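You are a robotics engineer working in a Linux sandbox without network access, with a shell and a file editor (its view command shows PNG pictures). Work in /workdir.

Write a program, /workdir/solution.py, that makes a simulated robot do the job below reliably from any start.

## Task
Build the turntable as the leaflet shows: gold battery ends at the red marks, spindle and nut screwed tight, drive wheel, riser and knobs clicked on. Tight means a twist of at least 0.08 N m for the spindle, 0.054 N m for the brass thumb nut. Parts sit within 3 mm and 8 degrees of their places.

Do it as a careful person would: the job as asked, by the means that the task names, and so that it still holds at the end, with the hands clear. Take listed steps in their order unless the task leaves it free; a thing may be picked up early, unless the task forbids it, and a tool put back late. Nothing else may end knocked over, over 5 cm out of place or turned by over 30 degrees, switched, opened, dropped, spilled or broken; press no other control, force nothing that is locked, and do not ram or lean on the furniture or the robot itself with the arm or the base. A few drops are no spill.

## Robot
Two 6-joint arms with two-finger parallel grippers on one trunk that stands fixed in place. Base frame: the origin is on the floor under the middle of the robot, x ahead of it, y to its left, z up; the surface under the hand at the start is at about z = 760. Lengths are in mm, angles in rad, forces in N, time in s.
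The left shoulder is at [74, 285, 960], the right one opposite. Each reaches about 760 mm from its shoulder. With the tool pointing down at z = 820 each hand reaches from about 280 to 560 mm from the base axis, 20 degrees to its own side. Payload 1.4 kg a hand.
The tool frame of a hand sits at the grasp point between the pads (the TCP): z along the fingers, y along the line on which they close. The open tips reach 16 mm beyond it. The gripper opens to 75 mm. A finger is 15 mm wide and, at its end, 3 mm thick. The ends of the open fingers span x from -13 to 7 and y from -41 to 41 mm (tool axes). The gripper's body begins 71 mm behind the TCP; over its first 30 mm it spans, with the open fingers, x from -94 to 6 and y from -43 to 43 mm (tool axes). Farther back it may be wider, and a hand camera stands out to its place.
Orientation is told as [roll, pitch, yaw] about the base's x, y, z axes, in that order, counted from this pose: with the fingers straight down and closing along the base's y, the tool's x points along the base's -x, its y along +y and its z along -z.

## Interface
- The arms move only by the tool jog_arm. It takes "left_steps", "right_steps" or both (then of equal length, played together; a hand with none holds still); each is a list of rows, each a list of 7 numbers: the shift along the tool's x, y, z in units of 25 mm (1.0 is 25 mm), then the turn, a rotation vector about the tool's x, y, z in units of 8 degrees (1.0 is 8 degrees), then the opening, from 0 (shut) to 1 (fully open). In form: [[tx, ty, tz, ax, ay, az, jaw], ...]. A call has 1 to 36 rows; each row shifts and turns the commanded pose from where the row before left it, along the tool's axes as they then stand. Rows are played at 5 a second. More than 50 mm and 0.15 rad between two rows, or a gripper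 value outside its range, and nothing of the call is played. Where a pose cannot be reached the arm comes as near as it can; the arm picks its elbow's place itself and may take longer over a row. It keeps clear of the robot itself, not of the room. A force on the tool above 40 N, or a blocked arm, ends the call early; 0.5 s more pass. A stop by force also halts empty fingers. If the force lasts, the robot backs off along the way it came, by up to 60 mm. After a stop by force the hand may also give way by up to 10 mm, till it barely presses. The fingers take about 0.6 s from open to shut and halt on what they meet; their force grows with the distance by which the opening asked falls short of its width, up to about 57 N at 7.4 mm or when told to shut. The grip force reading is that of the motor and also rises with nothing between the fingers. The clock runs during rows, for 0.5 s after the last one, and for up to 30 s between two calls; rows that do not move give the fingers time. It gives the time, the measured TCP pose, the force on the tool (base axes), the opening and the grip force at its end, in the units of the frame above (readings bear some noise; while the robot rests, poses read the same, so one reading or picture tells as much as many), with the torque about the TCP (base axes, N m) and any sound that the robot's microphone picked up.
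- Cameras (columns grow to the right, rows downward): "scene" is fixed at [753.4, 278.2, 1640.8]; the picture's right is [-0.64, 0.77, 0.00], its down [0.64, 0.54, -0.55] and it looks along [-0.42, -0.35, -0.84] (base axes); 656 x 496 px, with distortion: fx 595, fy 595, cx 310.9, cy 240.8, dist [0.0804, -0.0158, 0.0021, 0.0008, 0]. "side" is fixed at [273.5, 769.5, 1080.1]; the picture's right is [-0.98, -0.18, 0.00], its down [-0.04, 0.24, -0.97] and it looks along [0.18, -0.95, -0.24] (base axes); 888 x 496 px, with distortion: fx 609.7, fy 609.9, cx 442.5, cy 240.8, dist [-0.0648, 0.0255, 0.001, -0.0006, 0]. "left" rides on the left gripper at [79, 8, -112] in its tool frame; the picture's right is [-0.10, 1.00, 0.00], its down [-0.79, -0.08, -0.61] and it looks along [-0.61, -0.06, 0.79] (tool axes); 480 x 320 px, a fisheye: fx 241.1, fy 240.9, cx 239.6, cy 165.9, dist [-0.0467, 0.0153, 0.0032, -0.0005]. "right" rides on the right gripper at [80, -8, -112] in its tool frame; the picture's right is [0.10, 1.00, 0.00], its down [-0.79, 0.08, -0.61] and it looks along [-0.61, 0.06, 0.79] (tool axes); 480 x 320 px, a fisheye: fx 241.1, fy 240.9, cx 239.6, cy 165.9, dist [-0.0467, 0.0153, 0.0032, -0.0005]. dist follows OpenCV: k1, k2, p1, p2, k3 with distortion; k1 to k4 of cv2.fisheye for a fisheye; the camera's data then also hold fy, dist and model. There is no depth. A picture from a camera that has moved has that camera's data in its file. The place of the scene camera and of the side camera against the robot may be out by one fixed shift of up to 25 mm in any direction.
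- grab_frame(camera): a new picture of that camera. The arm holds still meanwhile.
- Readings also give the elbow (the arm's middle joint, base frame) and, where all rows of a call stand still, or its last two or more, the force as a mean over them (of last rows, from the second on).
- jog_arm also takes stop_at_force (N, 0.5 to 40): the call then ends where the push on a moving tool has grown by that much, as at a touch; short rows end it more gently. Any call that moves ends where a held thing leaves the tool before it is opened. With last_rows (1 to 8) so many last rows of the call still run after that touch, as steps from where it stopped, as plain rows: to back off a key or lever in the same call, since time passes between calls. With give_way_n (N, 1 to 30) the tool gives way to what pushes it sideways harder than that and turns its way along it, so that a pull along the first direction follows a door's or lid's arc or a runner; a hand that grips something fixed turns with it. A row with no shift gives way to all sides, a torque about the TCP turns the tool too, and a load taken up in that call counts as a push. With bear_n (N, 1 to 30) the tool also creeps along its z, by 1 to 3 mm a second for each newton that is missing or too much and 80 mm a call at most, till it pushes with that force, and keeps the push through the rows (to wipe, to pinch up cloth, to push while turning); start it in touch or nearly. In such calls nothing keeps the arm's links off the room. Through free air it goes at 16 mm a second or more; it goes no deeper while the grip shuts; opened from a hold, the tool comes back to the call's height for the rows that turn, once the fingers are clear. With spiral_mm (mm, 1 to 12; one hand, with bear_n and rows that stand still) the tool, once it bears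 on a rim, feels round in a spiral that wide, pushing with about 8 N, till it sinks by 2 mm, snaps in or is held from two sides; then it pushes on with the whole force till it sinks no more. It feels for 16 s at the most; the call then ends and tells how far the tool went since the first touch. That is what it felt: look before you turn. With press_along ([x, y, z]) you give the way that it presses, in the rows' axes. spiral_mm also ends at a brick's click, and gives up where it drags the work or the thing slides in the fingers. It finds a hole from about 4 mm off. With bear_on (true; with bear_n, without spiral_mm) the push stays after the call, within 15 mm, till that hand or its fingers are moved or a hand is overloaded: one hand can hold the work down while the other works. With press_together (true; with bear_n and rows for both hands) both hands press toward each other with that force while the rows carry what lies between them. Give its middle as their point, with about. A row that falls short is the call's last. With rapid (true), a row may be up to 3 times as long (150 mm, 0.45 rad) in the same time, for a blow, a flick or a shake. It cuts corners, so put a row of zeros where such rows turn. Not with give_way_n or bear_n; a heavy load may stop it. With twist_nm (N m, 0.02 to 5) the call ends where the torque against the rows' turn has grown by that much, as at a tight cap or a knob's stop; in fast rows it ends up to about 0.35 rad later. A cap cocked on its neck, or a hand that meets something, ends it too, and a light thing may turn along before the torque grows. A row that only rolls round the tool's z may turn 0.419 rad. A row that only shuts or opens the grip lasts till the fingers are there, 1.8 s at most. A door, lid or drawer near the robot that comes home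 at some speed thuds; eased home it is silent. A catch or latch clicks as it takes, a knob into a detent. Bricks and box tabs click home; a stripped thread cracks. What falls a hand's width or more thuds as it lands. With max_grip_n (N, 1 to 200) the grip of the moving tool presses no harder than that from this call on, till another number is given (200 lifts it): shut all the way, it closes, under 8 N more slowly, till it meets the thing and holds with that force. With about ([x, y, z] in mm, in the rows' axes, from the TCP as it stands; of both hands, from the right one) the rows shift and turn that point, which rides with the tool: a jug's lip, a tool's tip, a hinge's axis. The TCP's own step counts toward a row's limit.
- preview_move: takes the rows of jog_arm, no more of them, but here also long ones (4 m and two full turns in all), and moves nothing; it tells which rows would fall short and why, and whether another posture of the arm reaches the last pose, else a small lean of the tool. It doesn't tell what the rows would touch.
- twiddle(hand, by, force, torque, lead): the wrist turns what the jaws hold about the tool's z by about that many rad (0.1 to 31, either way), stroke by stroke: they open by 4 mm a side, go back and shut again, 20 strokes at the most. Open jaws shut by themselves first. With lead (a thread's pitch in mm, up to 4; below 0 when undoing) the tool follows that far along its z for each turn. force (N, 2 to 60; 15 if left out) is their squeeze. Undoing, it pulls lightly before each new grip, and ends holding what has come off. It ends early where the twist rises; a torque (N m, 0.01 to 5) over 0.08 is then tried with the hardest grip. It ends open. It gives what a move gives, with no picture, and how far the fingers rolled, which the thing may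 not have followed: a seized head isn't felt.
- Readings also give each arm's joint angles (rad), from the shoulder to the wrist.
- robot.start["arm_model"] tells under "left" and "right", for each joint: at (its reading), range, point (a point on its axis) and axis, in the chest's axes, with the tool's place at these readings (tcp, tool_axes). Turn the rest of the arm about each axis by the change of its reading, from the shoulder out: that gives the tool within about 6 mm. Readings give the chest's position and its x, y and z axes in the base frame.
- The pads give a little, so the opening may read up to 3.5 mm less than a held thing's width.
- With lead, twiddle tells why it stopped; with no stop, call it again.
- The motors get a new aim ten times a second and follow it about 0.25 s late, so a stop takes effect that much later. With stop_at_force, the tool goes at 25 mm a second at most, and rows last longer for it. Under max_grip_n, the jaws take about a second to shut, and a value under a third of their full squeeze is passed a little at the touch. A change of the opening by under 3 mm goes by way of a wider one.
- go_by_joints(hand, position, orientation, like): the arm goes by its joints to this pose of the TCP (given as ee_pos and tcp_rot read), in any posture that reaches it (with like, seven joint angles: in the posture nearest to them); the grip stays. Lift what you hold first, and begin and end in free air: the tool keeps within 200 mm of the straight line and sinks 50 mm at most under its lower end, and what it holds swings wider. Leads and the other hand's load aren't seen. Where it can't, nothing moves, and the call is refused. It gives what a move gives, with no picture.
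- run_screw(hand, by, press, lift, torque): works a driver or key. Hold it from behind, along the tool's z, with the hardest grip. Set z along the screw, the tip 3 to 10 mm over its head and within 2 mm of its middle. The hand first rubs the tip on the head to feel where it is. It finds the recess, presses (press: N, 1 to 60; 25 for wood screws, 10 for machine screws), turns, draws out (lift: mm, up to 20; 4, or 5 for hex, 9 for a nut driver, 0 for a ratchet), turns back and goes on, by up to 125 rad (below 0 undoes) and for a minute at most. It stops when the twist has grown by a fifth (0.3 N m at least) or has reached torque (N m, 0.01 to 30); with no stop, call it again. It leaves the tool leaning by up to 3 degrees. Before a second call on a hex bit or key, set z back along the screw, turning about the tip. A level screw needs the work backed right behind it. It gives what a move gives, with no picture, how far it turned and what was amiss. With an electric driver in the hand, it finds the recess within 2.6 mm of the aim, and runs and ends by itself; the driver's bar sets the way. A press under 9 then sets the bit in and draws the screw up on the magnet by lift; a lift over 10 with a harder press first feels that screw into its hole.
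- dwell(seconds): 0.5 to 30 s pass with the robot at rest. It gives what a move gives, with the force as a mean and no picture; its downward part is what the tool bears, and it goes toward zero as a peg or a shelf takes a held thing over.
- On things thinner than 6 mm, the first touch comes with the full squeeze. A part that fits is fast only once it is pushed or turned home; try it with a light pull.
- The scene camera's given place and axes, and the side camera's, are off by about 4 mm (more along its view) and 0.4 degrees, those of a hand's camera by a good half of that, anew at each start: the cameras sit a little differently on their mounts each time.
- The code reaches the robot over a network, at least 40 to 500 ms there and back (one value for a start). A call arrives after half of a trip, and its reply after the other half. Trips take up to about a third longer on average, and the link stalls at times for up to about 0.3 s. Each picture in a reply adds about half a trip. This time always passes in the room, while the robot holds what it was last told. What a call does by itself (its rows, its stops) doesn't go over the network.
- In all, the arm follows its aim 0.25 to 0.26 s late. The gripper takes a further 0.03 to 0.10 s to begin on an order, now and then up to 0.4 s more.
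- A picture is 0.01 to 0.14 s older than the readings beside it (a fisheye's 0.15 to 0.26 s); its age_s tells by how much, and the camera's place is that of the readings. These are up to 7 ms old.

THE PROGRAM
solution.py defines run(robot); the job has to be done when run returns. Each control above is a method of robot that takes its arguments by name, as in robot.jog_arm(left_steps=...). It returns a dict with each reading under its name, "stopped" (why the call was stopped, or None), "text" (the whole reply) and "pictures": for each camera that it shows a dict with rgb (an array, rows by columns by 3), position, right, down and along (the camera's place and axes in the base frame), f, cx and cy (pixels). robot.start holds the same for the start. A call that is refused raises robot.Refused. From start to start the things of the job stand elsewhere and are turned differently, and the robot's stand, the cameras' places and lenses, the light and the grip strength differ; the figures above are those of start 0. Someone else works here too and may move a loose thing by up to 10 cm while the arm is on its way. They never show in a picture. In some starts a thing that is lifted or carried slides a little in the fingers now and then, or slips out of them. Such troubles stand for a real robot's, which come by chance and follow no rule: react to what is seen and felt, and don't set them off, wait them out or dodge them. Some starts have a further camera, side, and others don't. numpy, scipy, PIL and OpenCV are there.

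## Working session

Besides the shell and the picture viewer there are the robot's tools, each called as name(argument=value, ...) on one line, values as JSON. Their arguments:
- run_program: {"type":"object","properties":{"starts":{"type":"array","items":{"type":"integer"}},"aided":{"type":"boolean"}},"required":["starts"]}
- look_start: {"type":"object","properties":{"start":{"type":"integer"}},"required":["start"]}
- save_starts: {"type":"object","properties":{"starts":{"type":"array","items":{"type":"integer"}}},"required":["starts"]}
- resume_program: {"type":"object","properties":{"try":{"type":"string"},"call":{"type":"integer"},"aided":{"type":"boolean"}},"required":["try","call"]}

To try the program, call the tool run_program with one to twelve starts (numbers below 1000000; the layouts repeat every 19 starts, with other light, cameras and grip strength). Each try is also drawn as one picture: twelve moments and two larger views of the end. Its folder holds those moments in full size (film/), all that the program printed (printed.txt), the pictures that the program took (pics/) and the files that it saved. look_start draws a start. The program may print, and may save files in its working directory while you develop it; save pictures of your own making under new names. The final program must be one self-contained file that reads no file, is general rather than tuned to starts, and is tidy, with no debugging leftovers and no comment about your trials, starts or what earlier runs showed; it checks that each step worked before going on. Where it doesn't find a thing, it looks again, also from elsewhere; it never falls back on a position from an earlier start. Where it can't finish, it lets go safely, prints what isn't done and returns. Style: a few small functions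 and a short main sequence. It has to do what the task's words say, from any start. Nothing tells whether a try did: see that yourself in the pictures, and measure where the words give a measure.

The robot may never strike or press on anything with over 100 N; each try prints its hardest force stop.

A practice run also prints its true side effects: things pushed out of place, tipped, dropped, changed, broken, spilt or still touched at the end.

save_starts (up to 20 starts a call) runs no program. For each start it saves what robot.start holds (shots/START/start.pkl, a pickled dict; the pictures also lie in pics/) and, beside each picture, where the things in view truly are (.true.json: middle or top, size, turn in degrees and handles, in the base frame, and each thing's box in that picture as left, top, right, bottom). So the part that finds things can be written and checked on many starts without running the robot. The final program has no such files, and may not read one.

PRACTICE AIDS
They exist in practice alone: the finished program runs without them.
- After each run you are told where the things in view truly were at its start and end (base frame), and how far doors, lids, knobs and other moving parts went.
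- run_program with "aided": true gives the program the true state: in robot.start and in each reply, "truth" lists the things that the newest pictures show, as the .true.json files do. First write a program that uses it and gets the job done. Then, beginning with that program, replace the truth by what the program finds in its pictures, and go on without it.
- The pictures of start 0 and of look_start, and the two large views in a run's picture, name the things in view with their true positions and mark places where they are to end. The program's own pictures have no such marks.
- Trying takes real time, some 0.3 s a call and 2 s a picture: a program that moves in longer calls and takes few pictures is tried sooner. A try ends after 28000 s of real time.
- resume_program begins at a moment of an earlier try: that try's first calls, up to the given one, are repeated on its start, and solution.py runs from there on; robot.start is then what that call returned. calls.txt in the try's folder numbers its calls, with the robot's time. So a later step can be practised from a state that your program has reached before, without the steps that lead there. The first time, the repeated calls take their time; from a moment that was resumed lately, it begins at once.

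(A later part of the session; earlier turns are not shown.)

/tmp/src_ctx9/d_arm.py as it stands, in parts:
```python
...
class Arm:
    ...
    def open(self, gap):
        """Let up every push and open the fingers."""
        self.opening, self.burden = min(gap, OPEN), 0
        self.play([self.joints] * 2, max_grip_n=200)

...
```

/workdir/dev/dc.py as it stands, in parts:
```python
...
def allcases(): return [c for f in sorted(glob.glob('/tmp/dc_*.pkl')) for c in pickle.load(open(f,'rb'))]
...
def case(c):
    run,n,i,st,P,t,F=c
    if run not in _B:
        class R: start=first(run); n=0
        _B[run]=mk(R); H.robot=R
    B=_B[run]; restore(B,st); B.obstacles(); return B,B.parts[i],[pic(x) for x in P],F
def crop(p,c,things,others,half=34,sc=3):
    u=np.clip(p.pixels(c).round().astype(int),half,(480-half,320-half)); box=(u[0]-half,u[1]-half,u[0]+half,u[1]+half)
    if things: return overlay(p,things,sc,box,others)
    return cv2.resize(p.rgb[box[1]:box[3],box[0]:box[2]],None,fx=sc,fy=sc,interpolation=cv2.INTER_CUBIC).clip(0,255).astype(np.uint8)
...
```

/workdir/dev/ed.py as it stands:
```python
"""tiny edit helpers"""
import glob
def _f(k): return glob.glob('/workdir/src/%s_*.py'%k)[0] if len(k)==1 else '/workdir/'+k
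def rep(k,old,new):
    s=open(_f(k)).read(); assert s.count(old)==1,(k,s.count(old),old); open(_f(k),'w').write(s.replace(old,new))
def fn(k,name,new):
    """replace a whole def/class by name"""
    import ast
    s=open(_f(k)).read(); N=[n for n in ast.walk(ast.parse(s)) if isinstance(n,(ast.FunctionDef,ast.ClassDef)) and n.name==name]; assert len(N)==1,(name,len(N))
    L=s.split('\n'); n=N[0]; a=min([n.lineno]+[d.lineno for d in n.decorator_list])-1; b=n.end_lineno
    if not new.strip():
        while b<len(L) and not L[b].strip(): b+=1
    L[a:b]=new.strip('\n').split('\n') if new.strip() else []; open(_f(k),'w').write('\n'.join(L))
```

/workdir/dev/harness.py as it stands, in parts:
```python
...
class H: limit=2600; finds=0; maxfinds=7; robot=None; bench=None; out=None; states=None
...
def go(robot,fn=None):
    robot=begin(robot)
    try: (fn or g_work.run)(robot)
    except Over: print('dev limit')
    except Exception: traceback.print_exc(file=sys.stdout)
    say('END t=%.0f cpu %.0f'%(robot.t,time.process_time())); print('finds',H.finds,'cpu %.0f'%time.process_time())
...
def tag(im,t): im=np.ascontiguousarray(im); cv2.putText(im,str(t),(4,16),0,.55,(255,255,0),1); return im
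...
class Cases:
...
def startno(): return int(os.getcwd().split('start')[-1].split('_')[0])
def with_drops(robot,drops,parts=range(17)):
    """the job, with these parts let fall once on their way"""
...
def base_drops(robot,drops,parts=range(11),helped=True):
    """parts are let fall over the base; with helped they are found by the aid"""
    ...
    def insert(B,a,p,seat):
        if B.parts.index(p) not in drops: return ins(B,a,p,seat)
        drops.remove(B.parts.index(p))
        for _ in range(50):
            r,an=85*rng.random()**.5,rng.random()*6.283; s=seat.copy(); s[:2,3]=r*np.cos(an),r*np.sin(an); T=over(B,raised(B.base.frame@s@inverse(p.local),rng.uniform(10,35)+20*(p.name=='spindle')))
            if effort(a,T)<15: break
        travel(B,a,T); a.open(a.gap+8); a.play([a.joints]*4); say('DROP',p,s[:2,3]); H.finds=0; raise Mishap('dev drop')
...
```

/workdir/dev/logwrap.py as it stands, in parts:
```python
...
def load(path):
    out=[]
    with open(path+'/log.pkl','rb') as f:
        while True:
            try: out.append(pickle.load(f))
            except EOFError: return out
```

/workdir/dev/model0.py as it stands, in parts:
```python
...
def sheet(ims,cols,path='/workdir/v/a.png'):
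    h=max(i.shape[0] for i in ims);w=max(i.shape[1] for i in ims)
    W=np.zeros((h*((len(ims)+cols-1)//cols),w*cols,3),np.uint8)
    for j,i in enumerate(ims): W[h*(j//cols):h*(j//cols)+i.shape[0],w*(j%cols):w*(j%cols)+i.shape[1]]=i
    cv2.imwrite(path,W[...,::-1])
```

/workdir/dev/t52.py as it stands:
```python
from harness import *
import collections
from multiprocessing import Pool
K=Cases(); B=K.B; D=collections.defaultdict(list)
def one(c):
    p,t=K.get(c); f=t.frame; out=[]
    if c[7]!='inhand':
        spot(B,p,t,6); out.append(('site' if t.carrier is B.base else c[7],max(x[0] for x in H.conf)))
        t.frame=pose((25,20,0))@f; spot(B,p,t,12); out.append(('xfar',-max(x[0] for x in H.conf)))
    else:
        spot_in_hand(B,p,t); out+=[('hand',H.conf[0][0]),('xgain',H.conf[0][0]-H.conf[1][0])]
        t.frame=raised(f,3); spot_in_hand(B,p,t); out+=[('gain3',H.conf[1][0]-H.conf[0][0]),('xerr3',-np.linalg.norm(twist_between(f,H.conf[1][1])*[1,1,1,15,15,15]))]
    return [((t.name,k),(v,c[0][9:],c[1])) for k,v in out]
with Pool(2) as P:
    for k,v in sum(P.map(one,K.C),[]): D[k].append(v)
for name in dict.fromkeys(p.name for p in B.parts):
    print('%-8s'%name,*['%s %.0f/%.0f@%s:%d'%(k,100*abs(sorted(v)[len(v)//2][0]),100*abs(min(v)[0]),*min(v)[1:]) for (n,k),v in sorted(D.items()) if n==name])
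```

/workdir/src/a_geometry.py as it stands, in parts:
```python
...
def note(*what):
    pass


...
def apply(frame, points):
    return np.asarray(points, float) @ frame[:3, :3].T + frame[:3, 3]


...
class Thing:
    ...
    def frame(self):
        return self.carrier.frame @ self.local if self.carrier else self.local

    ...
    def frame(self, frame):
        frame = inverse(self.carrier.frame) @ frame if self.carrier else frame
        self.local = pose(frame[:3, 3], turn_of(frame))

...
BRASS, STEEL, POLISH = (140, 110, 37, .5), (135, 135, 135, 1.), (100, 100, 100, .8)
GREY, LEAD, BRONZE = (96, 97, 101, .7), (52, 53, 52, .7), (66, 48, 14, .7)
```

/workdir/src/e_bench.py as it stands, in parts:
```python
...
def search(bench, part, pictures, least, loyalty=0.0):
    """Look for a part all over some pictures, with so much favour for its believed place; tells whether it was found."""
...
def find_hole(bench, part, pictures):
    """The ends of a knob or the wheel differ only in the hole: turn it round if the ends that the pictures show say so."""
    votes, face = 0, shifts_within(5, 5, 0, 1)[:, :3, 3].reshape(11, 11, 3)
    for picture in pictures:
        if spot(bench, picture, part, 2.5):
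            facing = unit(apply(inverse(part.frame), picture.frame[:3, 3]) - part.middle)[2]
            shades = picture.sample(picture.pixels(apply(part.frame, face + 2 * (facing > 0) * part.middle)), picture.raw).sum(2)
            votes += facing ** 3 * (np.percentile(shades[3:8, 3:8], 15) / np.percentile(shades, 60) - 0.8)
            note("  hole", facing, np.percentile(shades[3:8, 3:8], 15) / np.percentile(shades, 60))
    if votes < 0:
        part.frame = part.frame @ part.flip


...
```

```bash
cd /workdir/dev && python - <<'E'
from ed import *
rep('e',"np.percentile(shades, 60) - 0.8)","np.percentile(shades, 60) - 0.88)")
E
grep "SEARCH knob" ../runs/022_start73/notes.txt ../runs/024_start92/notes.txt ../runs/018_start54/notes.txt ../runs/025_*/notes.txt ../runs/024_start10*/notes.txt| cut -c1-120 | head -30
cat > t93.py <<'E'
from dc import *
out=[]; e_bench.note=lambda _,a,b:out.append('%.2f:%.2f'%(a,b)); ims=[]
for f in sorted(glob.glob('/tmp/sc_*.pkl')):
    run,pics,cases=pickle.load(open(f,'rb'))
    for n,i,ns,st,truth in cases:
        if i in(14,15) and 0<len(ns)<=2:
            B,p,P,F=case((run,n,i,st,[pics[k] for k in ns],None,truth)); ok=search(B,p,P,.5); m=max(f[0] for f in H.fits); out.clear(); find_hole(B,p,P)
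            print(run,n,'%.2f'%m,p.frame[:3,2],truth is not None and truth[:3,2],out); ims+=[tag(crop(q,apply(p.frame,p.middle),[],[]),n) for q in P]
sheet(ims,6)
E
python t93.py
```

```text
../runs/022_start73/notes.txt:#34 SEARCH knob 11 1.34 [-167.9,-210.3,7.3] tilt 0  cpu 2.1
../runs/022_start73/notes.txt:#34 SEARCH knob 11 1.12 [-144.2,-346.5,7.3] tilt 0  cpu 1.7
../runs/024_start92/notes.txt:#34 SEARCH knob 11 1.39 [-167.7,-210.4,7.3] tilt 0  cpu 3.0
../runs/024_start92/notes.txt:#34 SEARCH knob 11 1.03 [-144.1,-346.2,7.3] tilt 0  cpu 2.6
../runs/024_start92/notes.txt:#750 SEARCH knob 2 1.22 [-142.7,-344.5,8.8] tilt 90  cpu 0.4
../runs/024_start92/notes.txt:#754 SEARCH knob 2 1.20 [-143.2,-344.9,8.8] tilt 90  cpu 0.4
../runs/018_start54/notes.txt:#34 SEARCH knob 11 1.32 [-167.8,-210.4,7.3] tilt 0  cpu 2.5
../runs/018_start54/notes.txt:#34 SEARCH knob 11 1.13 [-144.,-346.9,7.3] tilt 0  cpu 1.9
../runs/025_start1027/notes.txt:#34 SEARCH knob 11 1.30 [-130.3,-275.2,7.3] tilt 0  cpu 1.4
../runs/025_start1027/notes.txt:#34 SEARCH knob 11 1.30 [-100.3,-393.3,7.3] tilt 0  cpu 1.6
../runs/025_start1027/notes.txt:#608 SEARCH knob 2 0.90 [-69.9,-57.6,16.3] tilt 0  cpu 1.0
../runs/025_start1027/notes.txt:#614 SEARCH knob 2 1.01 [-68.7,-55.3,15.4] tilt 7  cpu 0.6
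../runs/025_start1027/notes.txt:#791 SEARCH knob 2 0.94 [-88.7,59.,16.3] tilt 0  cpu 1.0
../runs/025_start1027/notes.txt:#795 SEARCH knob 2 0.88 [-88.1,55.9,16.3] tilt 180  cpu 0.6
../runs/025_start1027/notes.txt:#994 SEARCH knob 2 0.94 [-91.5,89.9,16.3] tilt 0  cpu 1.0
../runs/025_start1027/notes.txt:#998 SEARCH knob 2 0.97 [-38.1,127.9,17.8] tilt 90  cpu 0.7
../runs/025_start1035/notes.txt:#36 SEARCH knob 11 1.35 [-171.5,-178.8,7.3] tilt 0  cpu 1.8
../runs/025_start1035/notes.txt:#36 SEARCH knob 11 1.28 [-34.6,-269.9,16.3] tilt 0  cpu 1.9
../runs/025_start1035/notes.txt:#463 SEARCH knob 2 1.26 [-198.8,-80.4,7.3] tilt 0  cpu 1.4
../runs/025_start1035/notes.txt:#467 SEARCH knob 2 1.39 [-199.2,-80.2,7.3] tilt 0  cpu 1.2
../runs/025_start1035/notes.txt:#515 SEARCH knob 2 1.25 [-66.1,-155.9,16.3] tilt 0  cpu 0.8
../runs/025_start1035/notes.txt:#519 SEARCH knob 2 1.28 [-66.1,-156.1,16.3] tilt 0  cpu 0.8
../runs/025_start2004/notes.txt:#36 SEARCH knob 11 1.34 [-171.5,-179.,7.3] tilt 0  cpu 1.9
../runs/025_start2004/notes.txt:#36 SEARCH knob 11 1.29 [-34.6,-269.9,16.3] tilt 0  cpu 1.6
../runs/025_start2013/notes.txt:#34 SEARCH knob 11 1.37 [-117.3,-243.2,16.3] tilt 0  cpu 1.7
../runs/025_start2013/notes.txt:#34 SEARCH knob 11 0.93 [-127.5,-295.5,7.3] tilt 0  cpu 1.6
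../runs/025_start2013/notes.txt:#643 SEARCH knob 2 NONE 0.76 cpu 1.2
../runs/025_start2013/notes.txt:#651 SEARCH knob 6 NONE 0.75 cpu 2.1
../runs/025_start2013/notes.txt:#674 SEARCH knob 17 0.79 [-92.4,7.7,36.4] tilt 90  cpu 2.5
../runs/025_start2013/notes.txt:#679 SEARCH knob 2 NONE 0.42 cpu 1.5
023_start51 38 1.67 [-0.  0.  1.] False ['1.00:0.97', '0.96:0.98']
024_start70 593 1.59 [0. 0. 1.] [-0. -0.  1.] ['0.98:0.98', '0.97:0.98']
024_start70 597 1.71 [-0.  0.  1.] [-0. -0.  1.] ['0.97:0.98', '0.97:0.98']
024_start92 750 1.43 [-0.76 -0.65  0.  ] [-0.78 -0.62  0.  ] ['-0.01:0.88', '0.16:0.94']
024_start92 754 1.41 [-0.77 -0.64  0.  ] [-0.78 -0.62  0.  ] ['-0.47:0.06', '0.61:0.97']
025_start1027 608 1.18 [-0. -0.  1.] [-0.07  0.1   0.99] ['0.95:0.97', '0.81:0.95']
025_start1027 614 1.16 [ 0.02 -1.   -0.  ] [-0.07  0.1   0.99] ['0.19:0.96', '-0.04:1.00']
025_start1027 791 1.31 [-0.02 -1.   -0.  ] [0. 0. 1.] ['-0.08:0.90', '0.00:0.92']
025_start1027 795 1.11 [-0.    1.   -0.05] [0. 0. 1.] ['0.20:0.91', '0.35:0.95']
025_start1027 994 1.25 [-0.  0.  1.] [-0.05 -1.   -0.  ] ['0.98:0.99', '0.99:0.97']
025_start1027 998 1.17 [-0.04 -1.   -0.  ] [-0.05 -1.   -0.  ] ['0.16:0.89', '-0.24:0.91']
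025_start1035 463 1.56 [ 0. -0.  1.] [0. 0. 1.] ['0.93:0.98', '0.90:0.98']
025_start1035 467 1.56 [ 0.  0. -1.] [0. 0. 1.] ['1.00:0.99', '0.91:0.63']
025_start1035 515 1.56 [0. 0. 1.] [-0. -0.  1.] ['0.99:0.99', '0.89:0.99']
025_start1035 519 1.61 [-0. -0.  1.] [-0. -0.  1.] ['0.99:0.99', '0.92:0.98']
025_start2013 643 0.89 [-0.91  0.42 -0.  ] [-0.42 -0.91  0.  ] ['0.05:0.92', '-0.39:0.97']
025_start2013 679 0.79 [-0.  0.  1.] [-0.42 -0.91  0.  ] ['0.86:0.96', '0.90:0.93']
025_start2013 707 0.85 [-0. -0.  1.] [-0.42 -0.91  0.  ] ['0.85:0.98', '0.90:0.94']
025_start2013 748 0.99 [ 0.  0. -1.] [ 0. -0.  1.] ['0.77:0.98', '0.98:0.83']
025_start2013 787 0.89 [0. 0. 1.] [ 0. -0.  1.] ['0.97:0.99', '0.95:1.00']
025_start2013 986 1.66 [ 0. -0.  1.] [0. 0. 1.] ['0.99:0.99', '0.93:0.99']
025_start2013 990 1.55 [-0.  0.  1.] [0. 0. 1.] ['0.91:0.98', '0.91:0.99']
025_start2013 1033 1.35 [0.87 0.49 0.  ] [ 0.2  -0.98  0.  ] ['-0.30:0.95', '-0.22:0.88']
025_start2013 1037 0.42 [-0.87 -0.49  0.  ] [ 0.2  -0.98  0.  ] ['0.48:0.93']
025_start2013 1074 0.46 [0.7  0.72 0.  ] [ 0.2  -0.98  0.  ] ['0.39:0.96', '-0.50:0.90']
025_start2013 1101 1.33 [-0.17  0.99 -0.  ] [ 0.2  -0.98  0.  ] ['-0.28:0.73', '0.13:0.90']
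025_start2013 1205 0.99 [ 0.  0. -1.] False ['0.94:0.93', '0.92:0.77']
025_start40 605 1.68 [-0. -0.  1.] [-0. -0.  1.] ['0.98:0.99', '0.91:0.98']
025_start40 610 1.41 [0. 0. 1.] [-0. -0.  1.] ['0.97:0.95', '0.91:0.98']
```

View /workdir/v/a.png

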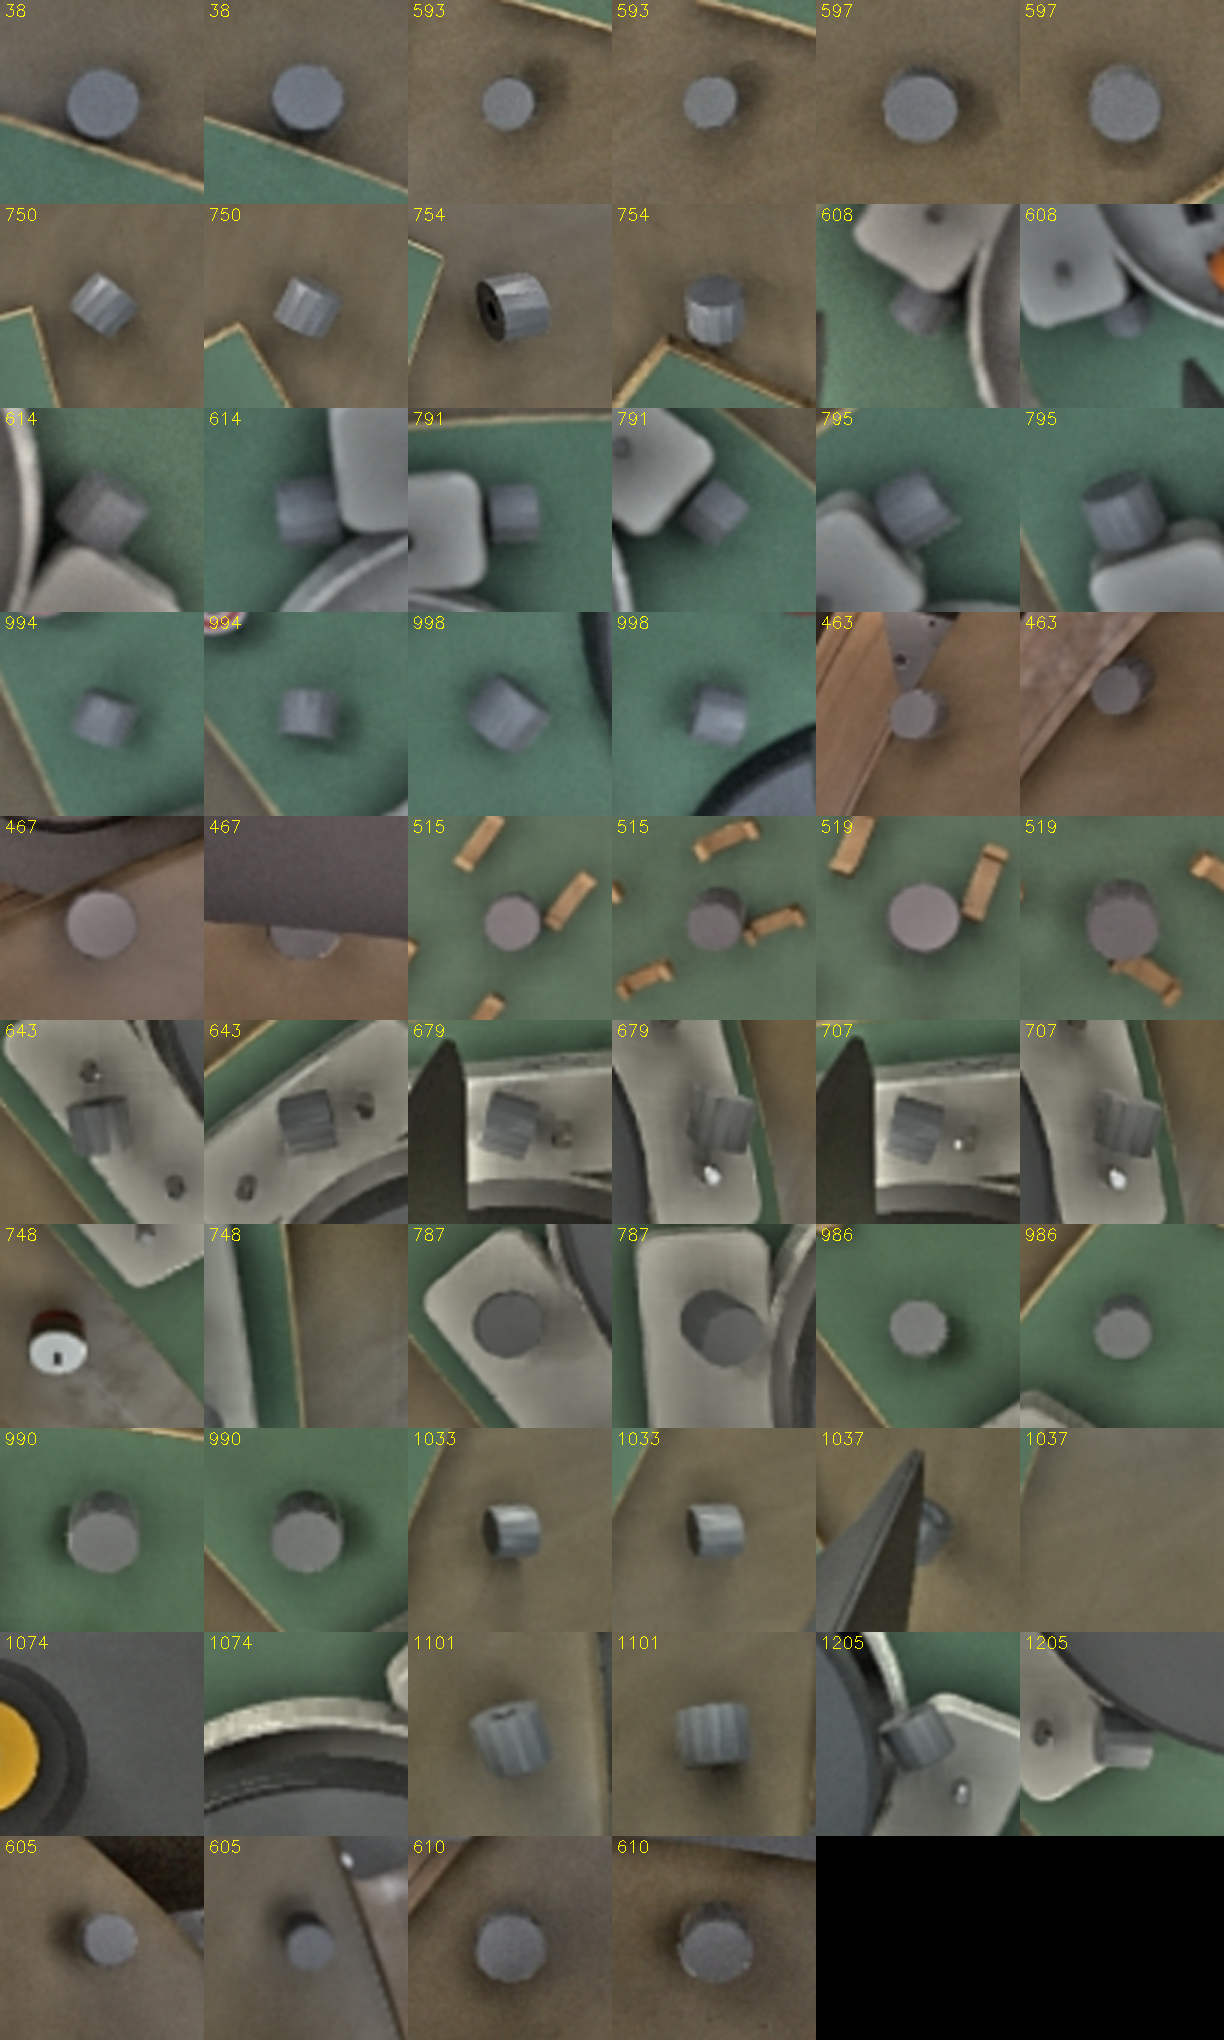

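```bash
cd /workdir/dev && python - <<'E'
from ed import *
rep('e',"""            votes += facing ** 3 * (np.percentile(shades[3:8, 3:8], 15) / np.percentile(shades, 60) - 0.88)
            note("  hole", facing, np.percentile(shades[3:8, 3:8], 15) / np.percentile(shades, 60))
""","""            centre, rim = (np.percentile(shades[ring], 20) for ring in (out < 2.5, abs(out - 5) < 0.5))
            votes += facing ** 3 * (centre / rim - 0.88)
            note("  hole", facing, centre / rim)
""")
rep('e',""".reshape(11, 11, 3)
""",""".reshape(11, 11, 3)
    out = np.linalg.norm(face, axis=2)
""")
rep('a',"(52, 53, 52, .7)","(72, 73, 74, .7)")
E
cat >> t93.py <<'E'
C=allcases()
for k,c in enumerate(C):
    if c[2]!=8: continue
    B,p,P,F=case(c); search(B,p,P[-2:],0); out.clear(); find_hole(B,p,P[-2:]); print(k,c[5][1],'%.2f'%p.frame[2,2],out)
E
sed -i 's/and 0<len(ns)<=2:/and 0<len(ns)<=2 and n in (467,754,608,614,795,994,998,643,679,707,787,1101,1205,610,38):/' t93.py; python t93.py
```

```text
023_start51 38 1.66 [ 0. -0.  1.] False ['1.00:1.01', '0.96:1.00']
024_start92 754 1.47 [-0.77 -0.64 -0.  ] [-0.78 -0.62  0.  ] ['0.47:0.06', '-0.61:1.02']
025_start1027 608 1.22 [-0.02  1.    0.  ] [-0.07  0.1   0.99] ['0.31:2.61', '0.59:3.36']
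025_start1027 614 1.08 [-0. -0.  1.] [-0.07  0.1   0.99] ['0.97:1.24', '0.91:1.10']
025_start1027 795 1.22 [ 0.    1.   -0.05] [0. 0. 1.] ['-0.20:0.95', '-0.35:1.00']
025_start1027 994 1.36 [0.64 0.77 0.  ] [-0.05 -1.   -0.  ] ['0.20:1.00', '-0.14:1.06']
025_start1027 998 1.28 [-0.06 -1.    0.  ] [-0.05 -1.   -0.  ] ['-0.15:0.99', '0.26:1.05']
025_start1035 467 1.56 [ 0. -0.  1.] [0. 0. 1.] ['1.00:1.02', '0.91:1.01']
025_start2013 643 0.95 [-0.44 -0.9   0.  ] [-0.42 -0.91  0.  ] ['-0.28:0.64', '-0.15:0.93']
025_start2013 679 0.93 [-0.41 -0.91 -0.  ] [-0.42 -0.91  0.  ] ['0.03:1.16', '-0.10:1.02']
025_start2013 707 0.94 [-0.36 -0.93  0.  ] [-0.42 -0.91  0.  ] ['-0.07:1.15', '0.12:1.06']
025_start2013 787 0.91 [ 0.2  -0.11  0.97] [ 0. -0.  1.] ['1.00:1.01', '0.87:1.01']
025_start2013 1101 1.40 [-0.17  0.99  0.  ] [ 0.2  -0.98  0.  ] ['0.28:0.82', '-0.13:1.13']
025_start2013 1205 1.01 [0. 0. 1.] False ['0.94:1.47', '0.92:1.26']
025_start40 610 1.40 [-0.  0.  1.] [-0. -0.  1.] ['0.97:1.09', '0.91:1.03']
7 36 0.77 ['0.61:1.02', '0.84:1.01']
8 125 -0.56 ['0.70:0.64', '0.64:0.71']
19 49 0.64 ['0.75:1.04', '0.46:1.02']
20 28 0.87 ['0.81:1.03', '0.95:1.02']
28 180 -1.00 ['0.97:0.30', '0.97:0.33']
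36 4 1.00 ['1.00:1.00', '0.92:1.00']
37 29 0.87 ['0.72:1.01', '0.82:1.01']
```

```bash
cd /workdir/dev && time python t52.py 2>&1 | cut -c1-230
```

```text
roller   gain3 60/46@45:74 hand 131/101@45:169 shut 126/116@45:69 site 133/117@45:738 spot 136/129@45:87 xerr3 44/254@45:169 xfar 6/73@45:160 xgain 0/14@45:163
battery  gain3 48/31@45:218 hand 117/71@38:223 shut 115/114@38:188 site 118/107@45:738 spot 118/112@45:229 xerr3 51/385@38:226 xfar 9/49@54:281 xgain 0/44@38:223
board    gain3 79/73@45:269 hand 118/103@45:278 shut 124/86@45:266 site 102/67@45:738 spot 118/118@54:308 xerr3 46/92@38:252 xfar 21/5@38:243 xgain 0/7@38:252
motor    gain3 44/27@45:306 hand 84/78@38:284 shut 88/88@45:298 site 87/78@38:293 spot 99/88@38:267 xerr3 87/110@45:301 xfar 19/62@38:658 xgain 2/9@45:301
wheel    gain3 65/56@38:313 hand 107/98@38:307 shut 111/107@38:304 site 113/103@45:738 spot 125/124@45:321 xerr3 49/64@45:334 xfar 14/28@45:331 xgain 3/4@45:336
spindle  gain3 17/0@45:596 hand 67/44@45:596 shut 73/72@45:415 site 82/48@38:658 spot 70/55@45:474 xerr3 146/481@45:418 xfar 39/55@45:704 xgain 5/10@38:493
bearing  gain3 52/29@45:717 hand 82/80@45:721 shut 92/79@45:714 site 89/80@38:658 spot 94/80@45:706 xerr3 24/174@45:721 xfar 24/61@45:714 xgain 2/5@38:617
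platter  gain3 57/47@38:671 hand 123/114@45:764 shut 129/107@45:757 site 111/93@45:772 spot 105/23@45:740 xerr3 16/28@45:760 xfar 41/49@45:751 xgain 2/1@45:760
washer   gain3 79/25@45:788 hand 124/119@45:788 shut 122/113@38:692 site 134/91@38:967 spot 143/138@38:685 xerr3 76/690@45:788 xfar 4/91@38:967 xgain 3/9@45:824
nut      gain3 79/51@45:870 hand 143/118@45:870 shut 133/114@45:867 site 132/91@38:967 spot 135/127@45:864 xerr3 33/80@45:874 xfar 30/14@38:724 xgain 1/1@45:874
knob     gain3 47/41@38:915 hand 93/84@45:991 shut 108/81@45:1016 site 107/91@45:1059 spot 122/108@45:1007 xerr3 108/226@45:991 xfar 20/94@38:937 xgain 7/18@38:881
riser    gain3 45/37@45:1041 hand 109/103@38:949 shut 125/113@38:946 site 119/112@45:1055 spot 134/122@38:940 xerr3 22/27@45:1043 xfar 20/36@45:1038 xgain 0/2@45:1041
real	0m23.545s
user	0m44.910s
sys	0m0.381s
```

```bash
cd /workdir/dev && python - <<'E'
from ed import *
rep('e',"(centre / rim - 0.88)","(min(centre / rim, 1) - 0.88)")
E
cat > sol_base.py <<'E'
import sys; sys.path.insert(0,'/workdir/dev')
from harness import *
def run(robot):
    n=startno()
    if n<1000: go(robot)
    elif n<4000: H.limit=2600; go(robot,lambda r:with_drops(r,[1,5,7,8,9,10,12,13,14,16]))
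    else: H.limit=2600; go(robot,lambda r:base_drops(r,[7,7,8,8,9,10,10,12,13],range(14),helped=False))
E
cp sol_base.py ../solution.py; python build.py /tmp/x.py
```

```text
unused eye in outline
1659 lines, longest 147
```

run_program(starts=[4002,4007,2021,2030,121,130,119,117], aided=true)

```text
start 4002: the program ran to its end; ended at 2086 s after 892 calls; force stops 0; side effects: none; picture: runs/028_start4002/film.png
truly, at the start (base frame, mm): roller middle [432.0, 8.0, 783.0], turned -90.0 degrees; roller middle [432.0, -48.0, 783.0], turned -90.0 degrees; roller middle [432.0, -104.0, 783.0], turned -90.0 degrees; roller middle [432.0, -160.0, 783.0], turned -90.0 degrees; battery middle [278.0, 9.0, 779.0], turned -90.0 degrees; battery middle [278.0, -43.0, 779.0], turned -90.0 degrees; circuit board middle [356.0, -162.0, 784.0], turned -90.0 degrees; motor middle [193.0, 136.0, 772.0], turned -86.0 degrees; ball bearing middle [258.0, 290.0, 780.0], turned -90.0 degrees; turntable platter middle [380.0, 360.0, 782.0], turned -90.0 degrees; spacer washer middle [258.0, 345.0, 779.0], turned -90.0 degrees; drive wheel middle [380.0, -59.0, 774.0], turned -59.0 degrees; spindle middle [327.0, -129.0, 799.0], turned -14.0 degrees; brass thumb nut middle [185.0, 442.0, 766.0], turned 69.0 degrees; display riser middle [327.0, 550.0, 777.0], turned 29.0 degrees; control knob middle [184.0, -80.0, 767.0], turned -48.0 degrees
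truly, at the end (base frame, mm): roller middle [408.0, 192.0, 797.0], turned -45.0 degrees; roller middle [326.0, 191.0, 797.0], turned -135.0 degrees; roller middle [407.0, 109.0, 797.0], turned -135.0 degrees; roller middle [326.0, 109.0, 797.0], turned -45.0 degrees; battery middle [366.0, 187.0, 786.0], turned 90.0 degrees; battery middle [367.0, 115.0, 786.0], turned -90.0 degrees; circuit board middle [315.0, 150.0, 793.0], turned -90.0 degrees; motor middle [426.0, 151.0, 791.0], turned -23.0 degrees; ball bearing middle [366.0, 151.0, 805.0], turned -6.0 degrees; turntable platter middle [366.0, 150.0, 812.0], turned -55.0 degrees; spacer washer middle [366.0, 150.0, 827.0], turned 157.0 degrees; drive wheel middle [426.0, 151.0, 801.0], turned 162.0 degrees; spindle middle [367.0, 150.0, 810.0], turned -52.0 degrees; brass thumb nut middle [367.0, 150.0, 836.0], turned 109.0 degrees; display riser middle [327.0, 550.0, 777.0], turned 29.0 degrees; control knob middle [184.0, -80.0, 767.0], turned -48.0 degrees
finds 1 cpu 1137

start 4007: the program ran to its end; ended at 1310 s after 531 calls; force stops 0; side effects: none; picture: runs/028_start4007/film.png
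truly, at the start (base frame, mm): roller middle [482.0, 58.0, 783.0], turned -90.0 degrees; roller middle [482.0, 2.0, 783.0], turned -90.0 degrees; roller middle [482.0, -54.0, 783.0], turned -90.0 degrees; roller middle [482.0, -110.0, 783.0], turned -90.0 degrees; battery middle [328.0, 59.0, 779.0], turned -90.0 degrees; battery middle [328.0, 7.0, 779.0], turned -90.0 degrees; circuit board middle [406.0, -112.0, 784.0], turned -90.0 degrees; motor middle [233.0, -223.0, 772.0], turned -17.0 degrees; ball bearing middle [308.0, 340.0, 780.0], turned -90.0 degrees; turntable platter middle [430.0, 410.0, 782.0], turned -90.0 degrees; spacer washer middle [308.0, 395.0, 779.0], turned -90.0 degrees; drive wheel middle [409.0, -10.0, 774.0], turned 170.0 degrees; spindle middle [367.0, -89.0, 799.0], turned -177.0 degrees; brass thumb nut middle [241.0, 339.0, 766.0], turned -52.0 degrees; display riser middle [277.0, 563.0, 782.0], turned -49.0 degrees; control knob middle [283.0, -36.0, 776.0], turned 116.0 degrees
truly, at the end (base frame, mm): roller middle [458.0, 241.0, 797.0], turned -44.0 degrees; roller middle [376.0, 241.0, 797.0], turned -136.0 degrees; roller middle [459.0, 159.0, 797.0], turned -135.0 degrees; roller middle [377.0, 159.0, 797.0], turned -45.0 degrees; battery middle [416.0, 236.0, 786.0], turned 90.0 degrees; battery middle [417.0, 164.0, 786.0], turned -89.0 degrees; circuit board middle [365.0, 200.0, 793.0], turned -90.0 degrees; motor middle [477.0, 200.0, 791.0], turned 72.0 degrees; ball bearing middle [308.0, 340.0, 780.0], turned -90.0 degrees; turntable platter middle [430.0, 410.0, 782.0], turned -90.0 degrees; spacer washer middle [308.0, 395.0, 779.0], turned -90.0 degrees; drive wheel middle [477.0, 200.0, 801.0], turned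 173.0 degrees; spindle middle [350.0, 155.0, 793.0], turned 157.0 degrees; brass thumb nut middle [241.0, 339.0, 766.0], turned -52.0 degrees; display riser middle [277.0, 564.0, 782.0], turned -49.0 degrees; control knob middle [283.0, -36.0, 776.0], turned 116.0 degrees
gave up 9
finds 0 cpu 849

start 2021: the program ran to its end; ended at 2601 s after 1357 calls; force stops 0; side effects: turn nut is still touched; picture: runs/028_start2021/film.png
truly, at the start (base frame, mm): roller middle [482.0, 8.0, 783.0], turned -90.0 degrees; roller middle [482.0, -48.0, 783.0], turned -90.0 degrees; roller middle [482.0, -104.0, 783.0], turned -90.0 degrees; roller middle [482.0, -160.0, 783.0], turned -90.0 degrees; battery middle [328.0, 9.0, 779.0], turned -90.0 degrees; battery middle [328.0, -43.0, 779.0], turned -90.0 degrees; circuit board middle [406.0, -162.0, 784.0], turned -90.0 degrees; motor middle [327.0, -146.0, 781.0], turned 89.0 degrees; ball bearing middle [308.0, 290.0, 780.0], turned -90.0 degrees; turntable platter middle [430.0, 360.0, 782.0], turned -90.0 degrees; spacer washer middle [308.0, 345.0, 779.0], turned -90.0 degrees; drive wheel middle [410.0, -21.0, 774.0], turned -170.0 degrees; spindle middle [434.0, -57.0, 777.0], turned 142.0 degrees; brass thumb nut middle [257.0, 211.0, 766.0], turned -19.0 degrees; display riser middle [224.0, 410.0, 777.0], turned -71.0 degrees; control knob middle [371.0, -90.0, 776.0], turned -1.0 degrees
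truly, at the end (base frame, mm): roller middle [458.0, 191.0, 797.0], turned -45.0 degrees; roller middle [375.0, 191.0, 797.0], turned 46.0 degrees; roller middle [457.0, 109.0, 797.0], turned -135.0 degrees; roller middle [375.0, 109.0, 797.0], turned -44.0 degrees; battery middle [416.0, 186.0, 786.0], turned 90.0 degrees; battery middle [416.0, 114.0, 786.0], turned -90.0 degrees; circuit board middle [364.0, 150.0, 793.0], turned -90.0 degrees; motor middle [476.0, 151.0, 791.0], turned 128.0 degrees; ball bearing middle [416.0, 150.0, 805.0], turned 35.0 degrees; turntable platter middle [416.0, 150.0, 812.0], turned 67.0 degrees; spacer washer middle [416.0, 150.0, 827.0], turned -6.0 degrees; drive wheel middle [476.0, 151.0, 801.0], turned 125.0 degrees; spindle middle [416.0, 150.0, 810.0], turned 121.0 degrees; brass thumb nut middle [416.0, 150.0, 835.0], turned -143.0 degrees; display riser middle [224.0, 410.0, 777.0], turned -71.0 degrees; control knob middle [355.0, -85.0, 776.0], turned -25.0 degrees
gave up 13
gave up 14
gave up 15
gave up 16
dev limit
finds 0 cpu 596

start 2030: the program ran to its end; ended at 2527 s after 1124 calls; force stops 1, the hardest at 40 N; side effects: none; picture: runs/028_start2030/film.png
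truly, at the start (base frame, mm): roller middle [532.0, -42.0, 783.0], turned -90.0 degrees; roller middle [532.0, -98.0, 783.0], turned -90.0 degrees; roller middle [532.0, -154.0, 783.0], turned -90.0 degrees; roller middle [532.0, -210.0, 783.0], turned -90.0 degrees; battery middle [378.0, -41.0, 779.0], turned -90.0 degrees; battery middle [378.0, -93.0, 779.0], turned -90.0 degrees; circuit board middle [456.0, -212.0, 784.0], turned -90.0 degrees; motor middle [284.0, -224.0, 772.0], turned 175.0 degrees; ball bearing middle [358.0, 240.0, 780.0], turned -90.0 degrees; turntable platter middle [480.0, 310.0, 782.0], turned -90.0 degrees; spacer washer middle [358.0, 295.0, 779.0], turned -90.0 degrees; drive wheel middle [472.0, -90.0, 774.0], turned -57.0 degrees; spindle middle [425.0, -173.0, 799.0], turned -5.0 degrees; brass thumb nut middle [278.0, 285.0, 766.0], turned -127.0 degrees; display riser middle [363.0, 466.0, 783.0], turned 62.0 degrees; control knob middle [282.0, -110.0, 767.0], turned -37.0 degrees
truly, at the end (base frame, mm): roller middle [507.0, 141.0, 797.0], turned -45.0 degrees; roller middle [426.0, 140.0, 797.0], turned -134.0 degrees; roller middle [508.0, 59.0, 797.0], turned -135.0 degrees; roller middle [425.0, 59.0, 797.0], turned -45.0 degrees; battery middle [466.0, 135.0, 786.0], turned 90.0 degrees; battery middle [466.0, 64.0, 786.0], turned -90.0 degrees; circuit board middle [414.0, 100.0, 793.0], turned -90.0 degrees; motor middle [527.0, 100.0, 791.0], turned -87.0 degrees; ball bearing middle [467.0, 100.0, 805.0], turned 78.0 degrees; turntable platter middle [467.0, 100.0, 812.0], turned -120.0 degrees; spacer washer middle [467.0, 100.0, 827.0], turned -67.0 degrees; drive wheel middle [531.0, 72.0, 793.0],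 turned -112.0 degrees; spindle middle [467.0, 100.0, 810.0], turned 120.0 degrees; brass thumb nut middle [467.0, 100.0, 836.0], turned -107.0 degrees; display riser middle [467.0, 100.0, 831.0], turned 57.0 degrees; control knob middle [366.0, 124.0, 797.0], turned -78.0 degrees
gave up 8
gave up 15
finds 2 cpu 738

start 121: the program ran to its end; ended at 1332 s after 703 calls; force stops 0; side effects: none; picture: runs/028_start121/film.png
truly, at the start (base frame, mm): roller middle [482.0, 8.0, 783.0], turned -90.0 degrees; roller middle [482.0, -48.0, 783.0], turned -90.0 degrees; roller middle [482.0, -104.0, 783.0], turned -90.0 degrees; roller middle [482.0, -160.0, 783.0], turned -90.0 degrees; battery middle [328.0, 9.0, 779.0], turned -90.0 degrees; battery middle [328.0, -43.0, 779.0], turned -90.0 degrees; circuit board middle [406.0, -162.0, 784.0], turned -90.0 degrees; motor middle [327.0, -146.0, 781.0], turned 89.0 degrees; ball bearing middle [308.0, 290.0, 780.0], turned -90.0 degrees; turntable platter middle [430.0, 360.0, 782.0], turned -90.0 degrees; spacer washer middle [308.0, 345.0, 779.0], turned -90.0 degrees; drive wheel middle [410.0, -21.0, 774.0], turned -170.0 degrees; spindle middle [434.0, -57.0, 777.0], turned 142.0 degrees; brass thumb nut middle [258.0, 211.0, 766.0], turned -19.0 degrees; display riser middle [224.0, 410.0, 777.0], turned -71.0 degrees; control knob middle [371.0, -90.0, 776.0], turned -1.0 degrees
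truly, at the end (base frame, mm): roller middle [457.0, 191.0, 797.0], turned -45.0 degrees; roller middle [375.0, 191.0, 797.0], turned -135.0 degrees; roller middle [456.0, 109.0, 797.0], turned -135.0 degrees; roller middle [375.0, 109.0, 797.0], turned -45.0 degrees; battery middle [416.0, 186.0, 786.0], turned 90.0 degrees; battery middle [416.0, 114.0, 786.0], turned -90.0 degrees; circuit board middle [363.0, 150.0, 793.0], turned -90.0 degrees; motor middle [475.0, 150.0, 791.0], turned 129.0 degrees; ball bearing middle [415.0, 150.0, 805.0], turned -30.0 degrees; turntable platter middle [415.0, 150.0, 812.0], turned -129.0 degrees; spacer washer middle [416.0, 150.0, 827.0], turned 150.0 degrees; drive wheel middle [475.0, 150.0, 801.0], turned -150.0 degrees; spindle middle [416.0, 150.0, 810.0], turned 130.0 degrees; brass thumb nut middle [416.0, 150.0, 836.0], turned 71.0 degrees; display riser middle [415.0, 150.0, 831.0], turned -31.0 degrees; control knob middle [315.0, 174.0, 797.0], turned 49.0 degrees
The turntable is built.
finds 0 cpu 227

start 130: the program ran to its end; ended at 1349 s after 772 calls; force stops 0; side effects: none; picture: runs/028_start130/film.png
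truly, at the start (base frame, mm): roller middle [532.0, -42.0, 783.0], turned -90.0 degrees; roller middle [532.0, -98.0, 783.0], turned -90.0 degrees; roller middle [532.0, -154.0, 783.0], turned -90.0 degrees; roller middle [532.0, -210.0, 783.0], turned -90.0 degrees; battery middle [378.0, -41.0, 779.0], turned -90.0 degrees; battery middle [378.0, -93.0, 779.0], turned -90.0 degrees; circuit board middle [456.0, -212.0, 784.0], turned -90.0 degrees; motor middle [284.0, -224.0, 772.0], turned 175.0 degrees; ball bearing middle [358.0, 240.0, 780.0], turned -90.0 degrees; turntable platter middle [480.0, 310.0, 782.0], turned -90.0 degrees; spacer washer middle [358.0, 295.0, 779.0], turned -90.0 degrees; drive wheel middle [472.0, -90.0, 774.0], turned -57.0 degrees; spindle middle [425.0, -173.0, 799.0], turned -5.0 degrees; brass thumb nut middle [278.0, 285.0, 766.0], turned -127.0 degrees; display riser middle [363.0, 467.0, 783.0], turned 62.0 degrees; control knob middle [282.0, -110.0, 767.0], turned -37.0 degrees
truly, at the end (base frame, mm): roller middle [507.0, 141.0, 797.0], turned -45.0 degrees; roller middle [425.0, 141.0, 797.0], turned 45.0 degrees; roller middle [507.0, 60.0, 797.0], turned -135.0 degrees; roller middle [426.0, 59.0, 797.0], turned -45.0 degrees; battery middle [466.0, 136.0, 786.0], turned 90.0 degrees; battery middle [466.0, 64.0, 786.0], turned -90.0 degrees; circuit board middle [415.0, 100.0, 793.0], turned -90.0 degrees; motor middle [526.0, 100.0, 791.0], turned -146.0 degrees; ball bearing middle [467.0, 100.0, 805.0], turned -109.0 degrees; turntable platter middle [466.0, 100.0, 812.0], turned -119.0 degrees; spacer washer middle [467.0, 100.0, 827.0], turned -51.0 degrees; drive wheel middle [526.0, 100.0, 801.0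], turned -36.0 degrees; spindle middle [466.0, 100.0, 810.0], turned 0.0 degrees; brass thumb nut middle [466.0, 100.0, 836.0], turned -95.0 degrees; display riser middle [466.0, 100.0, 831.0], turned -50.0 degrees; control knob middle [365.0, 124.0, 797.0], turned -177.0 degrees
The turntable is built.
finds 1 cpu 238

start 119: the program ran to its end; ended at 1657 s after 1040 calls; force stops 0; side effects: none; picture: runs/028_start119/film.png
truly, at the start (base frame, mm): roller middle [632.0, -142.0, 783.0], turned -90.0 degrees; roller middle [632.0, -198.0, 783.0], turned -90.0 degrees; roller middle [632.0, -254.0, 783.0], turned -90.0 degrees; roller middle [632.0, -310.0, 783.0], turned -90.0 degrees; battery middle [478.0, -141.0, 779.0], turned -90.0 degrees; battery middle [478.0, -193.0, 779.0], turned -90.0 degrees; circuit board middle [556.0, -312.0, 784.0], turned -90.0 degrees; motor middle [394.0, -108.0, 772.0], turned -49.0 degrees; ball bearing middle [458.0, 140.0, 780.0], turned -90.0 degrees; turntable platter middle [580.0, 210.0, 782.0], turned -90.0 degrees; spacer washer middle [458.0, 195.0, 779.0], turned -90.0 degrees; drive wheel middle [558.0, -197.0, 774.0], turned -90.0 degrees; spindle middle [535.0, -264.0, 799.0], turned -108.0 degrees; brass thumb nut middle [385.0, 288.0, 766.0], turned -61.0 degrees; display riser middle [514.0, 368.0, 783.0], turned -148.0 degrees; control knob middle [405.0, -162.0, 767.0], turned 70.0 degrees
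truly, at the end (base frame, mm): roller middle [607.0, 41.0, 797.0], turned -45.0 degrees; roller middle [525.0, 41.0, 797.0], turned -135.0 degrees; roller middle [606.0, -41.0, 797.0], turned -135.0 degrees; roller middle [525.0, -41.0, 797.0], turned -45.0 degrees; battery middle [565.0, 35.0, 786.0], turned 90.0 degrees; battery middle [565.0, -37.0, 786.0], turned -90.0 degrees; circuit board middle [514.0, -1.0, 793.0], turned -91.0 degrees; motor middle [626.0, 0.0, 791.0], turned 10.0 degrees; ball bearing middle [565.0, 0.0, 805.0], turned -99.0 degrees; turntable platter middle [566.0, -1.0, 812.0], turned -107.0 degrees; spacer washer middle [566.0, 0.0, 827.0], turned -54.0 degrees; drive wheel middle [626.0, 0.0, 801.0], turned -49.0 degrees; spindle middle [566.0, 0.0, 810.0], turned -76.0 degrees; brass thumb nut middle [566.0, 0.0, 836.0], turned -19.0 degrees; display riser middle [566.0, -1.0, 831.0], turned 112.0 degrees; control knob middle [465.0, -24.0, 797.0], turned 111.0 degrees
The turntable is built.
finds 2 cpu 233

start 117: the program ran to its end; ended at 1329 s after 658 calls; force stops 0; side effects: none; picture: runs/028_start117/film.png
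truly, at the start (base frame, mm): roller middle [482.0, 8.0, 783.0], turned -90.0 degrees; roller middle [482.0, -48.0, 783.0], turned -90.0 degrees; roller middle [482.0, -104.0, 783.0], turned -90.0 degrees; roller middle [482.0, -160.0, 783.0], turned -90.0 degrees; battery middle [328.0, 9.0, 779.0], turned -90.0 degrees; battery middle [328.0, -43.0, 779.0], turned -90.0 degrees; circuit board middle [406.0, -162.0, 784.0], turned -90.0 degrees; motor middle [413.0, -258.0, 772.0], turned 170.0 degrees; ball bearing middle [308.0, 290.0, 780.0], turned -90.0 degrees; turntable platter middle [432.0, 369.0, 782.0], turned 19.0 degrees; spacer washer middle [308.0, 345.0, 779.0], turned -90.0 degrees; drive wheel middle [435.0, -41.0, 774.0], turned -18.0 degrees; spindle middle [408.0, -102.0, 801.0], turned -90.0 degrees; brass thumb nut middle [222.0, 295.0, 766.0], turned -24.0 degrees; display riser middle [242.0, 408.0, 777.0], turned 64.0 degrees; control knob middle [241.0, -132.0, 767.0], turned 166.0 degrees
truly, at the end (base frame, mm): battery middle [416.0, 186.0, 786.0], turned 90.0 degrees; battery middle [416.0, 114.0, 786.0], turned -90.0 degrees; ball bearing middle [416.0, 150.0, 805.0], turned -30.0 degrees; turntable platter middle [416.0, 150.0, 812.0], turned -11.0 degrees; spacer washer middle [416.0, 150.0, 827.0], turned 150.0 degrees; brass thumb nut middle [416.0, 150.0, 836.0], turned 46.0 degrees; display riser middle [416.0, 150.0, 831.0], turned 104.0 degrees; control knob middle [315.0, 126.0, 797.0], turned 26.0 degrees; control knob middle [315.0, 174.0, 797.0], turned -46.0 degrees; mobile phone middle [503.0, -505.0, 1084.0], turned -112.0 degrees; table tripod middle [551.0, -428.0, 942.0], turned -90.0 degrees; turntable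 base middle [399.0, 150.0, 785.0], turned -90.0 degrees; green parts board middle [400.0, 150.0, 773.0], turned -90.0 degrees; demonstration ear block middle [515.0, 634.0, 781.0], turned -90.0 degrees; camera cable middle [664.0, -381.0, 892.0]
The turntable is built.
finds 0 cpu 183
```

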